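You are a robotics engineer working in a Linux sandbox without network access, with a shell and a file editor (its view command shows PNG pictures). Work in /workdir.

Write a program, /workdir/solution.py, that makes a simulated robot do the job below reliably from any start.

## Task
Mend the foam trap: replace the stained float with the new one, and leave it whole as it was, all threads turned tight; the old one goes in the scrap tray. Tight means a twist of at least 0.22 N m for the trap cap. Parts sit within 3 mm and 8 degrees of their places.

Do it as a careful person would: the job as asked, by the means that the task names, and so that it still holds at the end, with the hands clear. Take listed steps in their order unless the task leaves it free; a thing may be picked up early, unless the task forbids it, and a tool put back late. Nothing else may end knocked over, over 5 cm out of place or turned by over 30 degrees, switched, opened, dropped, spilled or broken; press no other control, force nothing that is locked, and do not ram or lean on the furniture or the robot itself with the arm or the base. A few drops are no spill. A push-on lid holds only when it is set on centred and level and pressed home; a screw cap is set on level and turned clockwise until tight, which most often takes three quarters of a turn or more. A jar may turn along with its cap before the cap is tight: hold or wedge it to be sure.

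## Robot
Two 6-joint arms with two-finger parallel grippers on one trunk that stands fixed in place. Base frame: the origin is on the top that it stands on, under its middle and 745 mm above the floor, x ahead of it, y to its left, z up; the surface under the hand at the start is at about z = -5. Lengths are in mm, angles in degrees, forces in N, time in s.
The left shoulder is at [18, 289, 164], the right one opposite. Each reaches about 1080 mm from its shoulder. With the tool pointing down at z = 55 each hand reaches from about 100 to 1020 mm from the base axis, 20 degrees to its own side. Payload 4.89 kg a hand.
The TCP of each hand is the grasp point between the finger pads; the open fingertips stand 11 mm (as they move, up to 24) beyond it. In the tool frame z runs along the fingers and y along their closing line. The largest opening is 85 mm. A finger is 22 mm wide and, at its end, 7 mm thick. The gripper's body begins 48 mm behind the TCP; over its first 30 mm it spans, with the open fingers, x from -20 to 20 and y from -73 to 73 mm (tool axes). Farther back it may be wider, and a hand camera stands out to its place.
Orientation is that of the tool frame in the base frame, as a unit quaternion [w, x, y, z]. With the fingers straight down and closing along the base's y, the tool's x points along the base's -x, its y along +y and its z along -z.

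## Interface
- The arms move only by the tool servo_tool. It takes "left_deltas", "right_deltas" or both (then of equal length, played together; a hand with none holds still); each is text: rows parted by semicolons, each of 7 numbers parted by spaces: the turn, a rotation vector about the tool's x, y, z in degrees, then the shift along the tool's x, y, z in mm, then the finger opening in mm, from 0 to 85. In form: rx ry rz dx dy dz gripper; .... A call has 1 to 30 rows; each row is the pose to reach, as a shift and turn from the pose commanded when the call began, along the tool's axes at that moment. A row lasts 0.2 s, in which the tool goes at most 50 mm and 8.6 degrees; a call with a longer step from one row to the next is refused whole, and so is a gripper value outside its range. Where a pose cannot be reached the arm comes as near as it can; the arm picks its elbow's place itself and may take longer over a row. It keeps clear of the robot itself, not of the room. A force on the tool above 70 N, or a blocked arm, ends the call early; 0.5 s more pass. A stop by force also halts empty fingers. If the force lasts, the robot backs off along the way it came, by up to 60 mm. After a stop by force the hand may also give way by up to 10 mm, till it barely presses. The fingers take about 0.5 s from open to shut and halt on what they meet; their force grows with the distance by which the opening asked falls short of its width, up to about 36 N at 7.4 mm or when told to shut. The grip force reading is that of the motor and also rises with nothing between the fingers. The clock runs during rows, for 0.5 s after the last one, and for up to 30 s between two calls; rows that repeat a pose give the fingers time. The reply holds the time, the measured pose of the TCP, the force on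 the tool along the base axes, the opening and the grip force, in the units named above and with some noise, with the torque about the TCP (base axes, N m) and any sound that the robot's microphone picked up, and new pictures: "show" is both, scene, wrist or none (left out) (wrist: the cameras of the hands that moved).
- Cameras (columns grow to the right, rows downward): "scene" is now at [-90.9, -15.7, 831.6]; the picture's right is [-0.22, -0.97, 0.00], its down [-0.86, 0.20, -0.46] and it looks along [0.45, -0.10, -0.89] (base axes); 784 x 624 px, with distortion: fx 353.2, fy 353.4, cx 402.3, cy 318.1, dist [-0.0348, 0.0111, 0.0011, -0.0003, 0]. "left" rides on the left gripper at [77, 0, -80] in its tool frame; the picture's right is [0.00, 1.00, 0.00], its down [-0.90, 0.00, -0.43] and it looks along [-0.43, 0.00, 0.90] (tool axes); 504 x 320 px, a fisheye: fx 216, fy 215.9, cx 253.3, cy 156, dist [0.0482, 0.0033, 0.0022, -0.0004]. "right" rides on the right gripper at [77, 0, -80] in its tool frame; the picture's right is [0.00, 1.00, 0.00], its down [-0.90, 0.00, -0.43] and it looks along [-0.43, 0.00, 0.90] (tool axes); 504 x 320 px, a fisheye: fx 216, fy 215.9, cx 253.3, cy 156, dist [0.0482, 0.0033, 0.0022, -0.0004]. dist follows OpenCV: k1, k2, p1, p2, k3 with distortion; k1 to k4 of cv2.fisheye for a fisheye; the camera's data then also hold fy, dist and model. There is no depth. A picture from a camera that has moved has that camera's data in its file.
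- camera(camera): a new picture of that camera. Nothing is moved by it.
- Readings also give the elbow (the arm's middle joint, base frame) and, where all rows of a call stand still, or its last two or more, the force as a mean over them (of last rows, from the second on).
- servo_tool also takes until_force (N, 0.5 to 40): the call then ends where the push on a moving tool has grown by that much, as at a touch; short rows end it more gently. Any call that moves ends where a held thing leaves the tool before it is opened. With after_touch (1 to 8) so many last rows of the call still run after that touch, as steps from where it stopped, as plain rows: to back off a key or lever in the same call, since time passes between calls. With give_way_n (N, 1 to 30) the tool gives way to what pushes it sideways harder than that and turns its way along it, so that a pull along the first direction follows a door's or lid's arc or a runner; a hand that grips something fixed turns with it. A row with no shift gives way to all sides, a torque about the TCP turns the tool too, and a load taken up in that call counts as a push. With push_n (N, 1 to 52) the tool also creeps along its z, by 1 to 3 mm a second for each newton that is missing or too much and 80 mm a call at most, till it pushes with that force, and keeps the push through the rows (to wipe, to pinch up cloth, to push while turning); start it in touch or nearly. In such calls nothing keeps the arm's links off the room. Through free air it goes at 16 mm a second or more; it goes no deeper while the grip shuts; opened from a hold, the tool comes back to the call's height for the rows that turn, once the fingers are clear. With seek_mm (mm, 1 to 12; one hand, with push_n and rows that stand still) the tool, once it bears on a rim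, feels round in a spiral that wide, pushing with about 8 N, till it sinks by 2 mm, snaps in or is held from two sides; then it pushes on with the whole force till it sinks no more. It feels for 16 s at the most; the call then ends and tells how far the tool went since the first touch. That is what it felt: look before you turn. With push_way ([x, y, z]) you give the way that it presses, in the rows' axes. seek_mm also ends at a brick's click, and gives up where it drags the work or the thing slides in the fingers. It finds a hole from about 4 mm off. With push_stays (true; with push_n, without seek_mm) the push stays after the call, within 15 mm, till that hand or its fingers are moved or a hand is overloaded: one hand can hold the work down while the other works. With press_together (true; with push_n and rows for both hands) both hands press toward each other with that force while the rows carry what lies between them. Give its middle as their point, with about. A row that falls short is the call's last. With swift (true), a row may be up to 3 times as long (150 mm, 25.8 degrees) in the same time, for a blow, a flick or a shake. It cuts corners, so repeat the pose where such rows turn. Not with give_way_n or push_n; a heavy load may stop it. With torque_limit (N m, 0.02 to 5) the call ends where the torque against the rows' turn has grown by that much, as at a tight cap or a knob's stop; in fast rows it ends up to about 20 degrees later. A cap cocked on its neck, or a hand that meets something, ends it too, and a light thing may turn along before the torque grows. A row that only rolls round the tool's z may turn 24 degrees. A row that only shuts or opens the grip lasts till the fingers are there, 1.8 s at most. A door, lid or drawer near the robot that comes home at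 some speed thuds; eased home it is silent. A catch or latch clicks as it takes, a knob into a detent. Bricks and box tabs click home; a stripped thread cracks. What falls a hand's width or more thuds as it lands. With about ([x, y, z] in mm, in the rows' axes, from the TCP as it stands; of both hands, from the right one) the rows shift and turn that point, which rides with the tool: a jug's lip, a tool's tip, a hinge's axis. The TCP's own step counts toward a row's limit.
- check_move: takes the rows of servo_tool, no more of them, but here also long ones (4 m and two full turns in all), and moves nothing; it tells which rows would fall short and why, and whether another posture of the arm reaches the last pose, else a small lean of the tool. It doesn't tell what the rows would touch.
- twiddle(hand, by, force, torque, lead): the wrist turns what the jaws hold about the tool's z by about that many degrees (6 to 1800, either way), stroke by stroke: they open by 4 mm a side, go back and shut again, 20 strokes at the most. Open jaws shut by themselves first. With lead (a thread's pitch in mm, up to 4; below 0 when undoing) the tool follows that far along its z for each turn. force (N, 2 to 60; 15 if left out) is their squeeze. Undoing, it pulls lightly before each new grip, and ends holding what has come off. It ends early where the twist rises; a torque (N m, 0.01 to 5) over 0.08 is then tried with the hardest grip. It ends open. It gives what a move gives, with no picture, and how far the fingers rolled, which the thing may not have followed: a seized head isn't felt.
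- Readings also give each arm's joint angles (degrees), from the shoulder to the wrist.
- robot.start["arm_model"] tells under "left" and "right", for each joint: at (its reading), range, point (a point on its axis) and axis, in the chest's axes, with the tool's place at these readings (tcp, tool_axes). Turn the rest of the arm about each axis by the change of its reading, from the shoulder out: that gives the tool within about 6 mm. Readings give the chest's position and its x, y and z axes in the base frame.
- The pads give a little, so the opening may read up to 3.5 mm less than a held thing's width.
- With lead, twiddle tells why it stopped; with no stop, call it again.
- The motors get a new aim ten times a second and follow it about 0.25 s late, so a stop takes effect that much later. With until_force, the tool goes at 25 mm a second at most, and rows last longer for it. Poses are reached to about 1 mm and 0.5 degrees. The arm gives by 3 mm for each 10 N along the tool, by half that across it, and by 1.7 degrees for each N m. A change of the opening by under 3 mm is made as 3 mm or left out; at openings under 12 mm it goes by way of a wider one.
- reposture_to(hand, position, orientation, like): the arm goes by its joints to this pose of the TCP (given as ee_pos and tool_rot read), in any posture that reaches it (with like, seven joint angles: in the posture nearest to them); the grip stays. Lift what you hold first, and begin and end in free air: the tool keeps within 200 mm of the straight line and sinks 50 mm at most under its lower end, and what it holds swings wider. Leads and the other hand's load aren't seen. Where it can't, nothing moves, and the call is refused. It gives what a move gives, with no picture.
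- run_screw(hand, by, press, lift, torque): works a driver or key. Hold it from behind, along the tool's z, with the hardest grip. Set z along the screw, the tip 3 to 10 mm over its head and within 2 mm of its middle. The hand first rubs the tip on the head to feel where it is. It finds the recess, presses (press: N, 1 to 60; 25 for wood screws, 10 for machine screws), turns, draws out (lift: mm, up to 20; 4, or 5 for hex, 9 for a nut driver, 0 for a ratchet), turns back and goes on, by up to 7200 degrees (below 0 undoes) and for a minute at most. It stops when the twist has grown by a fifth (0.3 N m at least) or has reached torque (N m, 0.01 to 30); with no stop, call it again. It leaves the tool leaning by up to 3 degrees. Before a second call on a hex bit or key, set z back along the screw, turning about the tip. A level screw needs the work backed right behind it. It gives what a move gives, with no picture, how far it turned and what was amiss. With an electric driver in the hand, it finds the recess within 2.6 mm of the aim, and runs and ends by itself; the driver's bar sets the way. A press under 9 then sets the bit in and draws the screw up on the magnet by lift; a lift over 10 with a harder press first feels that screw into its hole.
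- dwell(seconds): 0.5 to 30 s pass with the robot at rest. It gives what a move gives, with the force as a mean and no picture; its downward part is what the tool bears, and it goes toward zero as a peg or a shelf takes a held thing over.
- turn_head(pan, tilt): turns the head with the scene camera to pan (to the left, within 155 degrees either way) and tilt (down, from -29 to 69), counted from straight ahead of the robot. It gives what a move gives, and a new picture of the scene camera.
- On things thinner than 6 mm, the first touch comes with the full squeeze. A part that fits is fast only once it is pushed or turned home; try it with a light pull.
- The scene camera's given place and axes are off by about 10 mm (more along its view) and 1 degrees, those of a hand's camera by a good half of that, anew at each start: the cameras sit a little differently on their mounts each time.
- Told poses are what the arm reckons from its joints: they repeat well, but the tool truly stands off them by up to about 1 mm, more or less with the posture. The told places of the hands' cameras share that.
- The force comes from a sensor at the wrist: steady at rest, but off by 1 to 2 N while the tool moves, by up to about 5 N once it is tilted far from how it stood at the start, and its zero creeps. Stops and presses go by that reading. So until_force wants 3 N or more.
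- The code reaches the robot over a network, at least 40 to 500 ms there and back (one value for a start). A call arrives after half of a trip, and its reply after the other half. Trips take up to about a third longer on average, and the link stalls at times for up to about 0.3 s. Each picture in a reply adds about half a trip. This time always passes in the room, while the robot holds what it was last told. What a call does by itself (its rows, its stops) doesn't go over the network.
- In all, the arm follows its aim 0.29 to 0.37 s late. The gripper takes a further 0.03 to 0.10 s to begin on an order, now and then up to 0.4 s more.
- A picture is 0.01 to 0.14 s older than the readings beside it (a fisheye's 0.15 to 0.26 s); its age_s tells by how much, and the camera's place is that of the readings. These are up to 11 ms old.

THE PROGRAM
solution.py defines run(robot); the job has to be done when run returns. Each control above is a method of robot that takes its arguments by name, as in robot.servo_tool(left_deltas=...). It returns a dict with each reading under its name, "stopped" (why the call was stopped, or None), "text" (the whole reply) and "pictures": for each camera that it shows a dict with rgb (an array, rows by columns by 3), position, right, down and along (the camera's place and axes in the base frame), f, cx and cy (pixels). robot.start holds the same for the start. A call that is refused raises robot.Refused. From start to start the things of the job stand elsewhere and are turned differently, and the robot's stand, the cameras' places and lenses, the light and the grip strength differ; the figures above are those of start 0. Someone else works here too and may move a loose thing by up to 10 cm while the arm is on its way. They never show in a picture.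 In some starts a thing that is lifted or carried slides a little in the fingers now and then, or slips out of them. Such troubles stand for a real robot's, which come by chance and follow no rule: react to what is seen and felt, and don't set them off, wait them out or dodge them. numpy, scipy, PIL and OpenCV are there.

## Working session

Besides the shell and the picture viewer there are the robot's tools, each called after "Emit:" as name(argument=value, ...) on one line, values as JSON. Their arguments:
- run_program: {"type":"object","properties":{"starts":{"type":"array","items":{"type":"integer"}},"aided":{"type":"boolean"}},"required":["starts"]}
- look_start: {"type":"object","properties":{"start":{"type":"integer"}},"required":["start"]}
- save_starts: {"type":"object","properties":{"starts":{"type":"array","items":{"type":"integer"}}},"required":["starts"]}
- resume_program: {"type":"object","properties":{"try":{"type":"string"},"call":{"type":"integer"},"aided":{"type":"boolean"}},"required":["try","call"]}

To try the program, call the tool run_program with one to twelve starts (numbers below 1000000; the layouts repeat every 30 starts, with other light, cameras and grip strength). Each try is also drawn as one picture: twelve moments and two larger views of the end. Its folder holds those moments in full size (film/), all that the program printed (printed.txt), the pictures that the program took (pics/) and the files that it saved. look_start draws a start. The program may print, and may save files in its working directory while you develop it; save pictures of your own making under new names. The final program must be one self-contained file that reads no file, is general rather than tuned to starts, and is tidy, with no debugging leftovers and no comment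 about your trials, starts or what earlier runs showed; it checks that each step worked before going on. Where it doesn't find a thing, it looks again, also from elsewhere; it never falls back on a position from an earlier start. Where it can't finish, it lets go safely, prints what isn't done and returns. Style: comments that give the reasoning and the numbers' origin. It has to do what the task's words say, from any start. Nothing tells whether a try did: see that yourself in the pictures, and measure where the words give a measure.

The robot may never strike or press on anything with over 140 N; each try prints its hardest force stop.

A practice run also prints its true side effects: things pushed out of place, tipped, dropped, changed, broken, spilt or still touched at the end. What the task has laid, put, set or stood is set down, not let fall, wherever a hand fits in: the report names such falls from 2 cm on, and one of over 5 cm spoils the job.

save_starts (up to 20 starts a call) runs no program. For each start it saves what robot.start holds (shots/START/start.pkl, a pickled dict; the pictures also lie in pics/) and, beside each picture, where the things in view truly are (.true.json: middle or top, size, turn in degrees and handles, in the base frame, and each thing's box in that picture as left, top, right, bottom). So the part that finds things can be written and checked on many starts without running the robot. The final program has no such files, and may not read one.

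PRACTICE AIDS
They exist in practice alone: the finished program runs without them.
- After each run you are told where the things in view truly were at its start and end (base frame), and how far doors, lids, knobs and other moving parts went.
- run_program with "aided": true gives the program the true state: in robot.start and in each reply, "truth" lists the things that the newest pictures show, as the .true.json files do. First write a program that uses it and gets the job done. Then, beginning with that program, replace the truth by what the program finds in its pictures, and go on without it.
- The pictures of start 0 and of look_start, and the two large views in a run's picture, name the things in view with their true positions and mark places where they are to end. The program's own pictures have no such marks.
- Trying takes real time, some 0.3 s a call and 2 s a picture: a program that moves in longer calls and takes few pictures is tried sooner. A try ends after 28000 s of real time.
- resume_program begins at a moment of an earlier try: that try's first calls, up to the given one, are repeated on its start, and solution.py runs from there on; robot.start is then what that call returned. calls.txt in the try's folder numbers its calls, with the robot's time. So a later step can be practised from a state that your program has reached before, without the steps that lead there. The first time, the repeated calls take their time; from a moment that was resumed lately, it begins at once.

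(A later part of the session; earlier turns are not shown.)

```bash
cd /workdir; cat > /tmp/a.py <<'E'
import json,pickle,numpy as np
from PIL import Image
for s in range(40):
    d=pickle.load(open(f'shots/{s}/start.pkl','rb'))
    T={}
    for c in ['scene','left','right']:
        for t in json.load(open(f'shots/{s}/pics/000_{c}.true.json'))['things']: T[t['name']]=t
    print(s,d['left_ee_pos'],d['right_ee_pos'],d['head pan, tilt'],d['chest position'],d['arm_model']['left']['point'][0],d['arm_model']['right']['point'][0], d['pictures']['scene']['position'])
    for n,t in T.items(): print('    ',n,t.get('centre',t.get('top')),t['size'],t['yaw'],t.get('foot_top_z'))
for k in range(4):
    W=Image.new('RGB',(784*3,624*3))
    for i in range(9):
        d=pickle.load(open(f'shots/{k*9+i}/start.pkl','rb'))
        W.paste(Image.fromarray(d['pictures']['scene']['rgb']),(784*(i%3),624*(i//3)))
    W.save(f'/tmp/m{k}.png')
E
python3 /tmp/a.py
```

```text
0 [448.9, 155.2, 420.3] [484.5, -282.5, 410.2] [-12.8, 62.3] [0.1, 0.1, 164.0] [60.0, 420.0, 0.0] [60.0, -420.0, 0.0] [-90.9 -15.7 831.6]
     new float [195.0, 242.0, 11.0] [34.0, 34.0, 33.0] -46.0 [-5.0, 28.0]
     sight tube [184.0, -26.0, 80.0] [52.0, 52.0, 90.0] -83.0 [35.0, 125.0]
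     trap cap [184.0, -26.0, 134.0] [54.0, 54.0, 29.0] -83.0 [120.0, 149.0]
     stained float [184.0, -26.0, 60.0] [34.0, 34.0, 33.0] -83.0 [44.0, 77.0]
     scrap tray [99.0, -216.0, -1.0] [104.0, 94.0] -98.0 None
     leaflet [538.0, -47.0, 127.0] [420.0, 193.0, 265.0] -82.0 [-5.0, 260.0]
     beer line spares box [645.0, -446.0, 40.0] [200.0, 130.0, 90.0] -76.0 [-5.0, 85.0]
1 [507.0, 240.0, 406.3] [540.4, -151.2, 370.7] [-1.8, 60.9] [0.0, 0.1, 163.9] [60.0, 420.0, 0.0] [60.0, -420.0, 0.0] [-87.1  -2.3 833.3]
     new float [104.0, 90.0, 13.0] [34.0, 34.0, 33.0] 140.0 [-4.0, 29.0]
     sight tube [234.0, 43.0, 81.0] [52.0, 52.0, 90.0] -96.0 [36.0, 126.0]
     trap cap [234.0, 43.0, 136.0] [54.0, 54.0, 29.0] -96.0 [121.0, 150.0]
     stained float [234.0, 43.0, 62.0] [34.0, 34.0, 33.0] -96.0 [45.0, 78.0]
     scrap tray [228.0, -123.0, 0.0] [104.0, 94.0] -97.0 None
     leaflet [480.0, 101.0, 129.0] [420.0, 193.0, 265.0] -103.0 [-4.0, 262.0]
2 [491.6, 269.6, 351.6] [466.7, -86.2, 408.0] [-4.8, 70.1] [-0.0, -0.1, 164.1] [60.0, 420.0, 0.0] [60.0, -420.0, 0.0] [-100.9   -4.9  822.7]
     new float [315.0, 117.0, 16.0] [34.0, 34.0, 33.0] -174.0 [0.0, 33.0]
     sight tube [175.0, 91.0, 85.0] [52.0, 52.0, 90.0] -87.0 [40.0, 130.0]
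     trap cap [175.0, 91.0, 139.0] [54.0, 54.0, 29.0] -87.0 [125.0, 154.0]
     stained float [175.0, 91.0, 65.0] [34.0, 34.0, 33.0] -87.0 [49.0, 82.0]
     scrap tray [118.0, -142.0, 4.0] [104.0, 94.0] -63.0 None
     leaflet [494.0, 184.0, 132.0] [420.0, 193.0, 265.0] -82.0 [0.0, 265.0]
3 [466.5, 86.8, 373.5] [532.9, -347.3, 339.9] [-14.3, 64.1] [-0.0, 0.0, 164.0] [60.0, 420.0, 0.0] [60.0, -420.0, 0.0] [-93.8 -16.8 829.3]
     new float [355.0, 5.0, 9.0] [34.0, 34.0, 33.0] -48.0 [-7.0, 26.0]
     sight tube [258.0, -25.0, 78.0] [52.0, 52.0, 90.0] -92.0 [33.0, 123.0]
     trap cap [258.0, -25.0, 132.0] [54.0, 54.0, 29.0] -92.0 [118.0, 147.0]
     stained float [258.0, -25.0, 58.0] [34.0, 34.0, 33.0] -92.0 [42.0, 75.0]
     scrap tray [272.0, -210.0, -3.0] [104.0, 94.0] -127.0 None
     leaflet [553.0, -16.0, 126.0] [420.0, 193.0, 265.0] -106.0 [-7.0, 258.0]
     beer line spares box [650.0, -510.0, 38.0] [200.0, 130.0, 90.0] -85.0 [-7.0, 83.0]
4 [537.5, 289.8, 402.9] [381.6, -70.2, 427.7] [-15.3, 66.8] [0.1, 0.2, 163.8] [60.0, 420.0, 0.0] [60.0, -420.0, 0.0] [-98.  -17.  826.3]
     new float [320.0, 106.0, 7.0] [34.0, 34.0, 33.0] 71.0 [-9.0, 24.0]
     sight tube [220.0, 92.0, 76.0] [52.0, 52.0, 90.0] -88.0 [31.0, 121.0]
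     trap cap [220.0, 92.0, 130.0] [54.0, 54.0, 29.0] -88.0 [116.0, 145.0]
     stained float [220.0, 92.0, 56.0] [34.0, 34.0, 33.0] -88.0 [40.0, 73.0]
     scrap tray [281.0, -117.0, 2.0] [110.0, 100.0, 22.0] -63.0 [-9.0, 13.0]
     leaflet [488.0, -26.0, 123.0] [420.0, 193.0, 265.0] -91.0 [-9.0, 256.0]
5 [452.3, 142.3, 435.1] [531.2, -389.0, 426.3] [-19.9, 61.9] [-0.2, 0.1, 163.9] [60.0, 420.0, 0.0] [60.0, -420.0, 0.0] [-92.8 -24.4 832. ]
     new float [194.0, 23.0, 16.0] [34.0, 34.0, 33.0] -8.0 [-1.0, 32.0]
     sight tube [296.0, 20.0, 84.0] [52.0, 52.0, 90.0] -92.0 [39.0, 129.0]
     trap cap [296.0, 20.0, 139.0] [54.0, 54.0, 29.0] -92.0 [124.0, 153.0]
     stained float [296.0, 20.0, 65.0] [34.0, 34.0, 33.0] -92.0 [48.0, 81.0]
     scrap tray [282.0, -250.0, 3.0] [104.0, 94.0] -82.0 None
     beer line spares box [693.0, -461.0, 44.0] [200.0, 130.0, 90.0] -85.0 [-1.0, 89.0]
6 [462.4, 107.5, 390.2] [581.2, -255.6, 366.0] [-1.9, 68.8] [-0.0, -0.2, 164.1] [60.0, 420.0, 0.0] [60.0, -420.0, 0.0] [-98.7  -2.  824.1]
     new float [288.0, 117.0, 8.0] [34.0, 34.0, 33.0] 90.0 [-9.0, 24.0]
     sight tube [198.0, 0.0, 76.0] [52.0, 52.0, 90.0] -92.0 [31.0, 121.0]
     trap cap [198.0, 0.0, 131.0] [54.0, 54.0, 29.0] -92.0 [116.0, 145.0]
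     stained float [198.0, 0.0, 57.0] [34.0, 34.0, 33.0] -92.0 [40.0, 73.0]
     scrap tray [131.0, -174.0, -5.0] [104.0, 94.0] -80.0 None
     leaflet [526.0, 9.0, 124.0] [420.0, 193.0, 265.0] -106.0 [-9.0, 257.0]
     beer line spares box [595.0, -481.0, 36.0] [200.0, 130.0, 90.0] -85.0 [-9.0, 81.0]
7 [528.6, 465.3, 338.6] [459.9, -117.3, 414.9] [-6.5, 67.0] [0.0, 0.0, 164.0] [60.0, 420.0, 0.0] [60.0, -420.0, 0.0] [-96.3  -7.3 826.1]
     new float [368.0, 185.0, 14.0] [34.0, 34.0, 33.0] 122.0 [-2.0, 31.0]
     sight tube [211.0, 94.0, 83.0] [52.0, 52.0, 90.0] -86.0 [38.0, 128.0]
     trap cap [211.0, 94.0, 137.0] [54.0, 54.0, 29.0] -86.0 [123.0, 152.0]
     stained float [211.0, 94.0, 63.0] [34.0, 34.0, 33.0] -86.0 [47.0, 80.0]
     scrap tray [273.0, -123.0, 2.0] [104.0, 94.0] -78.0 None
     leaflet [513.0, 187.0, 130.0] [420.0, 193.0, 265.0] -84.0 [-2.0, 263.0]
8 [522.6, 204.3, 331.2] [579.2, -277.2, 387.6] [-0.8, 59.7] [0.0, -0.2, 163.9] [60.0, 420.0, 0.0] [60.0, -420.0, 0.0] [-85.5  -1.  834.9]
     new float [109.0, -91.0, 10.0] [34.0, 34.0, 33.0] -93.0 [-6.0, 27.0]
     sight tube [262.0, 42.0, 79.0] [52.0, 52.0, 90.0] -92.0 [34.0, 124.0]
     trap cap [262.0, 42.0, 133.0] [54.0, 54.0, 29.0] -92.0 [119.0, 148.0]
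     stained float [262.0, 42.0, 59.0] [34.0, 34.0, 33.0] -92.0 [43.0, 76.0]
     scrap tray [364.0, -100.0, -2.0] [104.0, 94.0] -99.0 None
     leaflet [597.0, 82.0, 127.0] [420.0, 193.0, 265.0] -80.0 [-6.0, 259.0]
     beer line spares box [657.0, -441.0, 39.0] [200.0, 130.0, 90.0] -85.0 [-6.0, 84.0]
9 [470.8, 64.3, 416.0] [451.5, -419.9, 378.6] [-16.0, 63.8] [0.0, 0.0, 163.8] [60.0, 420.0, 0.0] [60.0, -420.0, 0.0] [-93.8 -19.  829.8]
     new float [125.0, -134.0, 13.0] [34.0, 34.0, 33.0] -32.0 [-3.0, 30.0]
     sight tube [265.0, 17.0, 82.0] [52.0, 52.0, 90.0] -94.0 [37.0, 127.0]
     trap cap [265.0, 17.0, 136.0] [54.0, 54.0, 29.0] -94.0 [122.0, 151.0]
     stained float [265.0, 17.0, 62.0] [34.0, 34.0, 33.0] -94.0 [46.0, 79.0]
     scrap tray [323.0, -230.0, 8.0] [110.0, 100.0, 22.0] -73.0 [-3.0, 19.0]
     leaflet [567.0, 65.0, 129.0] [420.0, 193.0, 265.0] -87.0 [-3.0, 262.0]
     beer line spares box [640.0, -481.0, 42.0] [200.0, 130.0, 90.0] -87.0 [-3.0, 87.0]
10 [502.5, 249.0, 385.1] [501.0, -251.8, 359.8] [2.0, 62.7] [-0.0, -0.1, 163.9] [60.0, 420.0, 0.0] [60.0, -420.0, 0.0] [-89.6   2.6 831.1]
     new float [323.0, 220.0, 13.0] [34.0, 34.0, 33.0] -12.0 [-3.0, 30.0]
     sight tube [283.0, -30.0, 82.0] [52.0, 52.0, 90.0] -93.0 [37.0, 127.0]
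     trap cap [283.0, -30.0, 136.0] [54.0, 54.0, 29.0] -93.0 [122.0, 151.0]
     stained float [283.0, -30.0, 62.0] [34.0, 34.0, 33.0] -93.0 [46.0, 79.0]
     scrap tray [348.0, -198.0, 8.0] [110.0, 100.0, 22.0] -63.0 [-3.0, 19.0]
     leaflet [573.0, -134.0, 129.0] [420.0, 193.0, 265.0] -87.0 [-3.0, 262.0]
     beer line spares box [670.0, -519.0, 42.0] [200.0, 130.0, 90.0] -86.0 [-3.0, 87.0]
11 [472.8, 45.4, 413.6] [421.8, -439.7, 412.7] [-34.5, 69.4] [-0.1, -0.0, 163.9] [60.0, 420.0, 0.0] [60.0, -420.0, 0.0] [-110.3  -34.2  823.4]
     new float [137.0, 129.0, 12.0] [34.0, 34.0, 33.0] 145.0 [-4.0, 29.0]
     sight tube [222.0, -56.0, 81.0] [52.0, 52.0, 90.0] -94.0 [36.0, 126.0]
     trap cap [222.0, -56.0, 135.0] [54.0, 54.0, 29.0] -94.0 [121.0, 150.0]
     stained float [222.0, -56.0, 61.0] [34.0, 34.0, 33.0] -94.0 [45.0, 78.0]
     scrap tray [180.0, -295.0, 0.0] [104.0, 94.0] -117.0 None
     leaflet [524.0, -34.0, 128.0] [420.0, 193.0, 265.0] -76.0 [-4.0, 261.0]
     beer line spares box [598.0, -553.0, 41.0] [200.0, 130.0, 90.0] -87.0 [-4.0, 86.0]
12 [546.0, 128.3, 347.7] [593.4, -319.8, 362.6] [4.0, 55.4] [-0.2, -0.0, 164.0] [60.0, 420.0, 0.0] [60.0, -420.0, 0.0] [-80.    5.6 840.6]
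     new float [181.0, 0.0, 12.0] [34.0, 34.0, 33.0] 34.0 [-5.0, 28.0]
     sight tube [259.0, 14.0, 80.0] [52.0, 52.0, 90.0] -91.0 [35.0, 125.0]
     trap cap [259.0, 14.0, 135.0] [54.0, 54.0, 29.0] -91.0 [120.0, 149.0]
     stained float [259.0, 14.0, 61.0] [34.0, 34.0, 33.0] -91.0 [44.0, 77.0]
     scrap tray [272.0, -178.0, -1.0] [104.0, 94.0] -80.0 None
     leaflet [565.0, 65.0, 128.0] [420.0, 193.0, 265.0] -80.0 [-5.0, 261.0]
     beer line spares box [657.0, -465.0, 40.0] [200.0, 130.0, 90.0] -84.0 [-5.0, 85.0]
13 [466.2, 88.4, 366.2] [574.8, -342.7, 400.7] [-13.4, 62.0] [0.0, -0.1, 164.0] [60.0, 420.0, 0.0] [60.0, -420.0, 0.0] [-90.6 -16.6 832. ]
     new float [387.0, -80.0, 14.0] [34.0, 34.0, 33.0] 29.0 [-2.0, 31.0]
     sight tube [284.0, 20.0, 83.0] [52.0, 52.0, 90.0] -88.0 [38.0, 128.0]
     trap cap [284.0, 20.0, 137.0] [54.0, 54.0, 29.0] -88.0 [123.0, 152.0]
     stained float [284.0, 20.0, 63.0] [34.0, 34.0, 33.0] -88.0 [47.0, 80.0]
     scrap tray [357.0, -195.0, 2.0] [104.0, 94.0] -101.0 None
     leaflet [616.0, -44.0, 130.0] [420.0, 193.0, 265.0] -101.0 [-2.0, 263.0]
     beer line spares box [708.0, -438.0, 43.0] [200.0, 130.0, 90.0] -81.0 [-2.0, 88.0]
14 [554.2, 347.4, 340.7] [463.1, -104.8, 364.8] [-11.6, 59.8] [-0.2, 0.2, 164.0] [60.0, 420.0, 0.0] [60.0, -420.0, 0.0] [-87.  -15.  834.8]
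     new float [130.0, 158.0, 7.0] [34.0, 34.0, 33.0] -111.0 [-9.0, 24.0]
     sight tube [150.0, 17.0, 76.0] [52.0, 52.0, 90.0] -84.0 [31.0, 121.0]
     trap cap [150.0, 17.0, 130.0] [54.0, 54.0, 29.0] -84.0 [116.0, 145.0]
     stained float [150.0, 17.0, 56.0] [34.0, 34.0, 33.0] -84.0 [40.0, 73.0]
     scrap tray [165.0, -133.0, -5.0] [104.0, 94.0] -83.0 None
     leaflet [457.0, 215.0, 123.0] [420.0, 193.0, 265.0] -66.0 [-9.0, 256.0]
15 [380.8, 79.5, 426.3] [589.0, -303.8, 334.2] [-7.2, 71.3] [0.1, -0.0, 164.0] [60.0, 420.0, 0.0] [60.0, -420.0, 0.0] [-103.    -7.3  821.5]
     new float [241.0, -83.0, 8.0] [34.0, 34.0, 33.0] 135.0 [-8.0, 25.0]
     sight tube [178.0, 74.0, 77.0] [52.0, 52.0, 90.0] -95.0 [32.0, 122.0]
     trap cap [178.0, 74.0, 131.0] [54.0, 54.0, 29.0] -95.0 [117.0, 146.0]
     stained float [178.0, 74.0, 57.0] [34.0, 34.0, 33.0] -95.0 [41.0, 74.0]
     scrap tray [118.0, -176.0, -4.0] [104.0, 94.0] -119.0 None
     beer line spares box [545.0, -430.0, 37.0] [200.0, 130.0, 90.0] -88.0 [-8.0, 82.0]
     leaflet [428.0, 83.0, 124.0] [420.0, 193.0, 265.0] -87.0 [-8.0, 257.0]
16 [461.3, 111.7, 397.9] [463.7, -375.4, 430.9] [-34.2, 68.8] [-0.0, -0.0, 164.0] [60.0, 420.0, 0.0] [60.0, -420.0, 0.0] [-109.2  -34.5  824.1]
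     new float [114.0, 84.0, 11.0] [34.0, 34.0, 33.0] 30.0 [-6.0, 27.0]
     sight tube [205.0, -19.0, 79.0] [52.0, 52.0, 90.0] -96.0 [34.0, 124.0]
     trap cap [205.0, -19.0, 134.0] [54.0, 54.0, 29.0] -96.0 [119.0, 148.0]
     stained float [205.0, -19.0, 60.0] [34.0, 34.0, 33.0] -96.0 [43.0, 76.0]
     scrap tray [190.0, -202.0, -2.0] [104.0, 94.0] -114.0 None
     leaflet [451.0, -153.0, 127.0] [420.0, 193.0, 265.0] -84.0 [-6.0, 260.0]
     beer line spares box [568.0, -527.0, 39.0] [200.0, 130.0, 90.0] -89.0 [-6.0, 84.0]
17 [539.0, 153.7, 332.0] [531.9, -359.6, 404.5] [-2.6, 69.8] [0.1, -0.0, 164.3] [60.0, 420.0, 0.0] [60.0, -420.0, 0.0] [-100.3   -2.8  823. ]
     new float [279.0, 182.0, 15.0] [34.0, 34.0, 33.0] -113.0 [-2.0, 31.0]
     sight tube [250.0, -56.0, 83.0] [52.0, 52.0, 90.0] -96.0 [38.0, 128.0]
     trap cap [250.0, -56.0, 138.0] [54.0, 54.0, 29.0] -96.0 [123.0, 152.0]
     stained float [250.0, -56.0, 64.0] [34.0, 34.0, 33.0] -96.0 [47.0, 80.0]
     scrap tray [117.0, -228.0, 2.0] [104.0, 94.0] -65.0 None
     leaflet [480.0, -205.0, 131.0] [420.0, 193.0, 265.0] -95.0 [-2.0, 264.0]
     beer line spares box [606.0, -568.0, 43.0] [200.0, 130.0, 90.0] -89.0 [-2.0, 88.0]
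18 [507.6, 419.9, 336.1] [471.6, -50.5, 417.7] [-3.9, 67.9] [0.0, -0.0, 164.2] [60.0, 420.0, 0.0] [60.0, -420.0, 0.0] [-97.5  -4.3 825. ]
     new float [302.0, 88.0, 9.0] [34.0, 34.0, 33.0] 147.0 [-7.0, 26.0]
     sight tube [186.0, 127.0, 78.0] [52.0, 52.0, 90.0] -86.0 [33.0, 123.0]
     trap cap [186.0, 127.0, 132.0] [54.0, 54.0, 29.0] -86.0 [118.0, 147.0]
     stained float [186.0, 127.0, 58.0] [34.0, 34.0, 33.0] -86.0 [42.0, 75.0]
     scrap tray [238.0, -112.0, -3.0] [104.0, 94.0] -101.0 None
     leaflet [457.0, 124.0, 125.0] [420.0, 193.0, 265.0] -88.0 [-7.0, 258.0]
19 [499.7, 498.0, 416.6] [388.3, 11.5, 355.2] [6.0, 60.8] [-0.1, -0.0, 163.9] [60.0, 420.0, 0.0] [60.0, -420.0, 0.0] [-87.2   7.7 833.5]
     new float [332.0, 256.0, 10.0] [34.0, 34.0, 33.0] -39.0 [-7.0, 26.0]
     sight tube [262.0, 150.0, 78.0] [52.0, 52.0, 90.0] -85.0 [33.0, 123.0]
     trap cap [262.0, 150.0, 133.0] [54.0, 54.0, 29.0] -85.0 [118.0, 147.0]
     stained float [262.0, 150.0, 59.0] [34.0, 34.0, 33.0] -85.0 [42.0, 75.0]
     scrap tray [191.0, -47.0, 4.0] [110.0, 100.0, 22.0] -111.0 [-7.0, 15.0]
     leaflet [504.0, 271.0, 126.0] [420.0, 193.0, 265.0] -88.0 [-7.0, 258.0]
20 [531.7, 179.0, 393.5] [604.3, -233.1, 336.3] [-28.6, 68.8] [-0.2, -0.1, 164.2] [60.0, 420.0, 0.0] [60.0, -420.0, 0.0] [-106.1  -29.4  824.2]
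     new float [250.0, 74.0, 10.0] [34.0, 34.0, 33.0] -132.0 [-6.0, 27.0]
     sight tube [179.0, 29.0, 79.0] [52.0, 52.0, 90.0] -88.0 [34.0, 124.0]
     trap cap [179.0, 29.0, 133.0] [54.0, 54.0, 29.0] -88.0 [119.0, 148.0]
     stained float [179.0, 29.0, 59.0] [34.0, 34.0, 33.0] -88.0 [43.0, 76.0]
     scrap tray [140.0, -165.0, -2.0] [104.0, 94.0] -108.0 None
     beer line spares box [606.0, -425.0, 39.0] [200.0, 130.0, 90.0] -81.0 [-6.0, 84.0]
     leaflet [453.0, -41.0, 126.0] [420.0, 193.0, 265.0] -83.0 [-6.0, 259.0]
21 [449.2, 154.2, 434.8] [554.3, -217.1, 350.1] [-5.6, 60.7] [0.0, -0.1, 164.1] [60.0, 420.0, 0.0] [60.0, -420.0, 0.0] [-87.1  -7.2 833.6]
     new float [251.0, 166.0, 13.0] [34.0, 34.0, 33.0] 20.0 [-4.0, 29.0]
     sight tube [232.0, 32.0, 81.0] [52.0, 52.0, 90.0] -92.0 [36.0, 126.0]
     trap cap [232.0, 32.0, 136.0] [54.0, 54.0, 29.0] -92.0 [121.0, 150.0]
     stained float [232.0, 32.0, 62.0] [34.0, 34.0, 33.0] -92.0 [45.0, 78.0]
     scrap tray [243.0, -227.0, 0.0] [104.0, 94.0] -71.0 None
     leaflet [481.0, -35.0, 129.0] [420.0, 193.0, 265.0] -84.0 [-4.0, 262.0]
     beer line spares box [622.0, -455.0, 41.0] [200.0, 130.0, 90.0] -85.0 [-4.0, 86.0]
22 [598.4, 415.3, 368.0] [533.8, -171.4, 394.6] [-3.0, 66.7] [-0.0, 0.0, 164.1] [60.0, 420.0, 0.0] [60.0, -420.0, 0.0] [-95.5  -3.4 826.5]
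     new float [204.0, 224.0, 10.0] [34.0, 34.0, 33.0] -103.0 [-6.0, 27.0]
     sight tube [254.0, 50.0, 79.0] [52.0, 52.0, 90.0] -84.0 [34.0, 124.0]
     trap cap [254.0, 50.0, 133.0] [54.0, 54.0, 29.0] -84.0 [119.0, 148.0]
     stained float [254.0, 50.0, 59.0] [34.0, 34.0, 33.0] -84.0 [43.0, 76.0]
     scrap tray [280.0, -178.0, -2.0] [104.0, 94.0] -75.0 None
     leaflet [507.0, 82.0, 126.0] [420.0, 193.0, 265.0] -98.0 [-6.0, 259.0]
     beer line spares box [714.0, -371.0, 39.0] [200.0, 130.0, 90.0] -77.0 [-6.0, 84.0]
23 [526.7, 305.9, 432.2] [535.3, -166.9, 385.5] [-1.3, 64.2] [-0.2, 0.1, 164.1] [60.0, 420.0, 0.0] [60.0, -420.0, 0.0] [-91.7  -1.5 829.3]
     new float [156.0, 93.0, 14.0] [34.0, 34.0, 33.0] 128.0 [-2.0, 31.0]
     sight tube [240.0, 66.0, 83.0] [52.0, 52.0, 90.0] -88.0 [38.0, 128.0]
     trap cap [240.0, 66.0, 137.0] [54.0, 54.0, 29.0] -88.0 [123.0, 152.0]
     stained float [240.0, 66.0, 63.0] [34.0, 34.0, 33.0] -88.0 [47.0, 80.0]
     scrap tray [209.0, -176.0, 2.0] [104.0, 94.0] -77.0 None
     leaflet [545.0, 138.0, 130.0] [420.0, 193.0, 265.0] -71.0 [-2.0, 263.0]
     beer line spares box [662.0, -393.0, 43.0] [200.0, 130.0, 90.0] -81.0 [-2.0, 88.0]
24 [574.5, 343.2, 326.7] [377.6, -90.7, 431.2] [-9.6, 59.3] [-0.2, 0.0, 163.9] [60.0, 420.0, 0.0] [60.0, -420.0, 0.0] [-85.9 -12.6 835.5]
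     new float [263.0, 234.0, 10.0] [34.0, 34.0, 33.0] 103.0 [-7.0, 26.0]
     sight tube [232.0, 57.0, 78.0] [52.0, 52.0, 90.0] -86.0 [33.0, 123.0]
     trap cap [232.0, 57.0, 133.0] [54.0, 54.0, 29.0] -86.0 [118.0, 147.0]
     stained float [232.0, 57.0, 59.0] [34.0, 34.0, 33.0] -86.0 [42.0, 75.0]
     scrap tray [178.0, -158.0, -3.0] [104.0, 94.0] -107.0 None
     leaflet [489.0, 11.0, 126.0] [420.0, 193.0, 265.0] -107.0 [-7.0, 258.0]
25 [516.5, 219.4, 420.9] [529.8, -183.2, 332.1] [11.4, 68.5] [-0.0, 0.1, 164.0] [60.0, 420.0, 0.0] [60.0, -420.0, 0.0] [-96.9  12.8 817.6]
     new float [208.0, 215.0, 7.0] [34.0, 34.0, 33.0] -85.0 [-10.0, 23.0]
     sight tube [276.0, 7.0, 75.0] [52.0, 52.0, 90.0] -92.0 [30.0, 120.0]
     trap cap [276.0, 7.0, 130.0] [54.0, 54.0, 29.0] -92.0 [115.0, 144.0]
     stained float [276.0, 7.0, 56.0] [34.0, 34.0, 33.0] -92.0 [39.0, 72.0]
     scrap tray [213.0, -162.0, -6.0] [104.0, 94.0] -120.0 None
     leaflet [473.0, 96.0, 123.0] [420.0, 193.0, 265.0] -98.0 [-10.0, 256.0]
     beer line spares box [672.0, -476.0, 35.0] [200.0, 130.0, 90.0] -85.0 [-10.0, 80.0]
26 [463.4, 102.9, 359.0] [486.1, -280.0, 363.3] [-3.8, 64.0] [-0.0, 0.0, 164.1] [60.0, 420.0, 0.0] [60.0, -420.0, 0.0] [-91.6  -4.5 829.5]
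     new float [128.0, 70.0, 7.0] [34.0, 34.0, 33.0] -21.0 [-9.0, 24.0]
     sight tube [211.0, -16.0, 76.0] [52.0, 52.0, 90.0] -87.0 [31.0, 121.0]
     trap cap [211.0, -16.0, 130.0] [54.0, 54.0, 29.0] -87.0 [116.0, 145.0]
     stained float [211.0, -16.0, 56.0] [34.0, 34.0, 33.0] -87.0 [40.0, 73.0]
     scrap tray [129.0, -158.0, -5.0] [104.0, 94.0] -110.0 None
     leaflet [456.0, 22.0, 123.0] [420.0, 193.0, 265.0] -88.0 [-9.0, 256.0]
     beer line spares box [644.0, -465.0, 36.0] [200.0, 130.0, 90.0] -80.0 [-9.0, 81.0]
27 [475.0, -3.5, 429.2] [507.2, -569.8, 398.8] [-19.6, 59.4] [0.1, -0.1, 164.1] [60.0, 420.0, 0.0] [60.0, -420.0, 0.0] [-89.3 -25.1 835.3]
     new float [279.0, -91.0, 12.0] [34.0, 34.0, 33.0] -69.0 [-4.0, 29.0]
     sight tube [170.0, -29.0, 81.0] [52.0, 52.0, 90.0] -85.0 [36.0, 126.0]
     trap cap [170.0, -29.0, 135.0] [54.0, 54.0, 29.0] -85.0 [121.0, 150.0]
     stained float [170.0, -29.0, 61.0] [34.0, 34.0, 33.0] -85.0 [45.0, 78.0]
     scrap tray [202.0, -267.0, 0.0] [104.0, 94.0] -118.0 None
     leaflet [430.0, 57.0, 128.0] [420.0, 193.0, 265.0] -89.0 [-4.0, 261.0]
     beer line spares box [618.0, -463.0, 41.0] [200.0, 130.0, 90.0] -78.0 [-4.0, 86.0]
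28 [429.4, 526.8, 364.0] [559.7, -32.4, 345.0] [3.2, 57.1] [0.0, -0.1, 164.0] [60.0, 420.0, 0.0] [60.0, -420.0, 0.0] [-82.    4.3 838.4]
     new float [263.0, 253.0, 16.0] [34.0, 34.0, 33.0] 26.0 [-1.0, 32.0]
     sight tube [275.0, 133.0, 84.0] [52.0, 52.0, 90.0] -90.0 [39.0, 129.0]
     trap cap [275.0, 133.0, 139.0] [54.0, 54.0, 29.0] -90.0 [124.0, 153.0]
     stained float [275.0, 133.0, 65.0] [34.0, 34.0, 33.0] -90.0 [48.0, 81.0]
     scrap tray [271.0, -23.0, 10.0] [110.0, 100.0, 22.0] -98.0 [-1.0, 21.0]
     leaflet [620.0, 73.0, 132.0] [420.0, 193.0, 265.0] -95.0 [-1.0, 265.0]
     beer line spares box [682.0, -340.0, 44.0] [200.0, 130.0, 90.0] -83.0 [-1.0, 89.0]
29 [532.3, 177.3, 361.9] [538.8, -339.0, 394.1] [-14.6, 58.5] [0.1, -0.1, 164.0] [60.0, 420.0, 0.0] [60.0, -420.0, 0.0] [-86.3 -19.3 836.4]
     new float [323.0, 116.0, 13.0] [34.0, 34.0, 33.0] 101.0 [-3.0, 30.0]
     sight tube [281.0, -10.0, 82.0] [52.0, 52.0, 90.0] -91.0 [37.0, 127.0]
     trap cap [281.0, -10.0, 136.0] [54.0, 54.0, 29.0] -91.0 [122.0, 151.0]
     stained float [281.0, -10.0, 62.0] [34.0, 34.0, 33.0] -91.0 [46.0, 79.0]
     scrap tray [261.0, -168.0, 1.0] [104.0, 94.0] -110.0 None
     leaflet [622.0, -29.0, 129.0] [420.0, 193.0, 265.0] -90.0 [-3.0, 262.0]
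     beer line spares box [680.0, -490.0, 42.0] [200.0, 130.0, 90.0] -84.0 [-3.0, 87.0]
30 [441.5, 174.8, 430.1] [500.4, -253.1, 376.1] [-11.5, 58.5] [-0.0, 0.1, 164.0] [60.0, 420.0, 0.0] [60.0, -420.0, 0.0] [-85.3 -15.1 836.5]
     new float [195.0, 242.0, 12.0] [34.0, 34.0, 33.0] -46.0 [-4.0, 29.0]
     sight tube [184.0, -26.0, 81.0] [52.0, 52.0, 90.0] -83.0 [36.0, 126.0]
     trap cap [184.0, -26.0, 135.0] [54.0, 54.0, 29.0] -83.0 [121.0, 150.0]
     stained float [184.0, -26.0, 61.0] [34.0, 34.0, 33.0] -83.0 [45.0, 78.0]
     scrap tray [99.0, -216.0, 0.0] [104.0, 94.0] -98.0 None
     leaflet [538.0, -47.0, 128.0] [420.0, 193.0, 265.0] -82.0 [-4.0, 261.0]
     beer line spares box [645.0, -446.0, 41.0] [200.0, 130.0, 90.0] -76.0 [-4.0, 86.0]
31 [598.6, 260.6, 336.8] [529.3, -185.7, 392.1] [-0.3, 69.5] [-0.1, -0.0, 163.8] [60.0, 420.0, 0.0] [60.0, -420.0, 0.0] [-9.970e+01 -3.000e-01  8.234e+02]
     new float [104.0, 90.0, 8.0] [34.0, 34.0, 33.0] 140.0 [-9.0, 24.0]
     sight tube [234.0, 43.0, 76.0] [52.0, 52.0, 90.0] -96.0 [31.0, 121.0]
     trap cap [234.0, 43.0, 131.0] [54.0, 54.0, 29.0] -96.0 [116.0, 145.0]
     stained float [234.0, 43.0, 57.0] [34.0, 34.0, 33.0] -96.0 [40.0, 73.0]
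     scrap tray [228.0, -123.0, -5.0] [104.0, 94.0] -97.0 None
     leaflet [480.0, 101.0, 124.0] [420.0, 193.0, 265.0] -103.0 [-9.0, 257.0]
32 [509.3, 309.2, 351.7] [457.2, -130.6, 414.8] [-4.8, 58.6] [-0.0, 0.1, 164.0] [60.0, 420.0, 0.0] [60.0, -420.0, 0.0] [-84.2  -6.4 836.3]
     new float [315.0, 117.0, 7.0] [34.0, 34.0, 33.0] -174.0 [-10.0, 23.0]
     sight tube [175.0, 91.0, 75.0] [52.0, 52.0, 90.0] -87.0 [30.0, 120.0]
     trap cap [175.0, 91.0, 130.0] [54.0, 54.0, 29.0] -87.0 [115.0, 144.0]
     stained float [175.0, 91.0, 56.0] [34.0, 34.0, 33.0] -87.0 [39.0, 72.0]
     scrap tray [118.0, -142.0, -6.0] [104.0, 94.0] -63.0 None
     leaflet [494.0, 184.0, 123.0] [420.0, 193.0, 265.0] -82.0 [-10.0, 255.0]
33 [467.9, 82.7, 380.8] [562.1, -324.8, 335.9] [-35.0, 68.8] [0.1, -0.1, 164.1] [60.0, 420.0, 0.0] [60.0, -420.0, 0.0] [-109.7  -35.2  824.1]
     new float [355.0, 5.0, 13.0] [34.0, 34.0, 33.0] -48.0 [-4.0, 29.0]
     sight tube [258.0, -25.0, 81.0] [52.0, 52.0, 90.0] -92.0 [36.0, 126.0]
     trap cap [258.0, -25.0, 136.0] [54.0, 54.0, 29.0] -92.0 [121.0, 150.0]
     stained float [258.0, -25.0, 62.0] [34.0, 34.0, 33.0] -92.0 [45.0, 78.0]
     scrap tray [272.0, -210.0, 0.0] [104.0, 94.0] -127.0 None
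     leaflet [553.0, -16.0, 129.0] [420.0, 193.0, 265.0] -106.0 [-4.0, 262.0]
     beer line spares box [650.0, -510.0, 41.0] [200.0, 130.0, 90.0] -85.0 [-4.0, 86.0]
34 [561.4, 417.5, 396.2] [467.9, -81.5, 374.4] [-7.0, 60.0] [0.0, 0.0, 164.2] [60.0, 420.0, 0.0] [60.0, -420.0, 0.0] [-86.5  -9.  834.5]
     new float [320.0, 106.0, 15.0] [34.0, 34.0, 33.0] 71.0 [-1.0, 32.0]
     sight tube [220.0, 92.0, 84.0] [52.0, 52.0, 90.0] -88.0 [39.0, 129.0]
     trap cap [220.0, 92.0, 138.0] [54.0, 54.0, 29.0] -88.0 [124.0, 153.0]
     stained float [220.0, 92.0, 64.0] [34.0, 34.0, 33.0] -88.0 [48.0, 81.0]
     scrap tray [281.0, -117.0, 10.0] [110.0, 100.0, 22.0] -63.0 [-1.0, 21.0]
     leaflet [488.0, -26.0, 131.0] [420.0, 193.0, 265.0] -91.0 [-1.0, 264.0]
35 [378.2, 87.3, 426.0] [495.9, -262.6, 407.2] [-8.9, 65.1] [0.0, -0.0, 164.0] [60.0, 420.0, 0.0] [60.0, -420.0, 0.0] [-93.9 -10.5 828.2]
     new float [194.0, 23.0, 8.0] [34.0, 34.0, 33.0] -8.0 [-8.0, 25.0]
     sight tube [296.0, 20.0, 77.0] [52.0, 52.0, 90.0] -92.0 [32.0, 122.0]
     trap cap [296.0, 20.0, 131.0] [54.0, 54.0, 29.0] -92.0 [117.0, 146.0]
     stained float [296.0, 20.0, 57.0] [34.0, 34.0, 33.0] -92.0 [41.0, 74.0]
     scrap tray [282.0, -250.0, -4.0] [104.0, 94.0] -82.0 None
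     leaflet [613.0, -93.0, 124.0] [420.0, 193.0, 265.0] -89.0 [-8.0, 257.0]
36 [540.1, 150.2, 376.0] [438.2, -182.0, 434.1] [-16.3, 61.0] [0.1, 0.1, 164.2] [60.0, 420.0, 0.0] [60.0, -420.0, 0.0] [-90.1 -20.4 833.2]
     new float [288.0, 117.0, 14.0] [34.0, 34.0, 33.0] 90.0 [-2.0, 31.0]
     sight tube [198.0, 0.0, 83.0] [52.0, 52.0, 90.0] -92.0 [38.0, 128.0]
     trap cap [198.0, 0.0, 137.0] [54.0, 54.0, 29.0] -92.0 [123.0, 152.0]
     stained float [198.0, 0.0, 63.0] [34.0, 34.0, 33.0] -92.0 [47.0, 80.0]
     scrap tray [131.0, -174.0, 2.0] [104.0, 94.0] -80.0 None
     leaflet [526.0, 9.0, 130.0] [420.0, 193.0, 265.0] -106.0 [-2.0, 263.0]
37 [473.0, 300.9, 336.7] [557.5, -65.4, 333.8] [-9.1, 58.8] [-0.2, 0.1, 164.0] [60.0, 420.0, 0.0] [60.0, -420.0, 0.0] [-85.1 -11.9 836.1]
     new float [368.0, 185.0, 10.0] [34.0, 34.0, 33.0] 122.0 [-6.0, 27.0]
     sight tube [211.0, 94.0, 79.0] [52.0, 52.0, 90.0] -86.0 [34.0, 124.0]
     trap cap [211.0, 94.0, 133.0] [54.0, 54.0, 29.0] -86.0 [119.0, 148.0]
     stained float [211.0, 94.0, 59.0] [34.0, 34.0, 33.0] -86.0 [43.0, 76.0]
     scrap tray [273.0, -123.0, 5.0] [110.0, 100.0, 22.0] -78.0 [-6.0, 16.0]
     leaflet [513.0, 187.0, 126.0] [420.0, 193.0, 265.0] -84.0 [-6.0, 259.0]
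     beer line spares box [654.0, -344.0, 39.0] [200.0, 130.0, 90.0] -79.0 [-6.0, 84.0]
38 [444.4, 166.7, 426.1] [583.9, -293.6, 368.2] [2.1, 68.0] [0.1, 0.2, 163.8] [60.0, 420.0, 0.0] [60.0, -420.0, 0.0] [-97.4   2.3 825. ]
     new float [109.0, -91.0, 13.0] [34.0, 34.0, 33.0] -93.0 [-3.0, 30.0]
     sight tube [262.0, 42.0, 82.0] [52.0, 52.0, 90.0] -92.0 [37.0, 127.0]
     trap cap [262.0, 42.0, 136.0] [54.0, 54.0, 29.0] -92.0 [122.0, 151.0]
     stained float [262.0, 42.0, 62.0] [34.0, 34.0, 33.0] -92.0 [46.0, 79.0]
     scrap tray [364.0, -100.0, 1.0] [104.0, 94.0] -99.0 None
     beer line spares box [657.0, -441.0, 42.0] [200.0, 130.0, 90.0] -85.0 [-3.0, 87.0]
     leaflet [597.0, 82.0, 129.0] [420.0, 193.0, 265.0] -80.0 [-3.0, 262.0]
39 [554.8, 85.0, 367.7] [435.0, -453.5, 406.0] [-8.3, 65.3] [-0.1, -0.1, 164.0] [60.0, 420.0, 0.0] [60.0, -420.0, 0.0] [-93.5  -9.7 826.6]
     new float [125.0, -134.0, 11.0] [34.0, 34.0, 33.0] -32.0 [-6.0, 27.0]
     sight tube [265.0, 17.0, 79.0] [52.0, 52.0, 90.0] -94.0 [34.0, 124.0]
     trap cap [265.0, 17.0, 134.0] [54.0, 54.0, 29.0] -94.0 [119.0, 148.0]
     stained float [265.0, 17.0, 60.0] [34.0, 34.0, 33.0] -94.0 [43.0, 76.0]
     scrap tray [323.0, -230.0, -2.0] [104.0, 94.0] -73.0 None
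     leaflet [567.0, 65.0, 127.0] [420.0, 193.0, 265.0] -87.0 [-6.0, 259.0]
     beer line spares box [640.0, -481.0, 39.0] [200.0, 130.0, 90.0] -87.0 [-6.0, 84.0]
```

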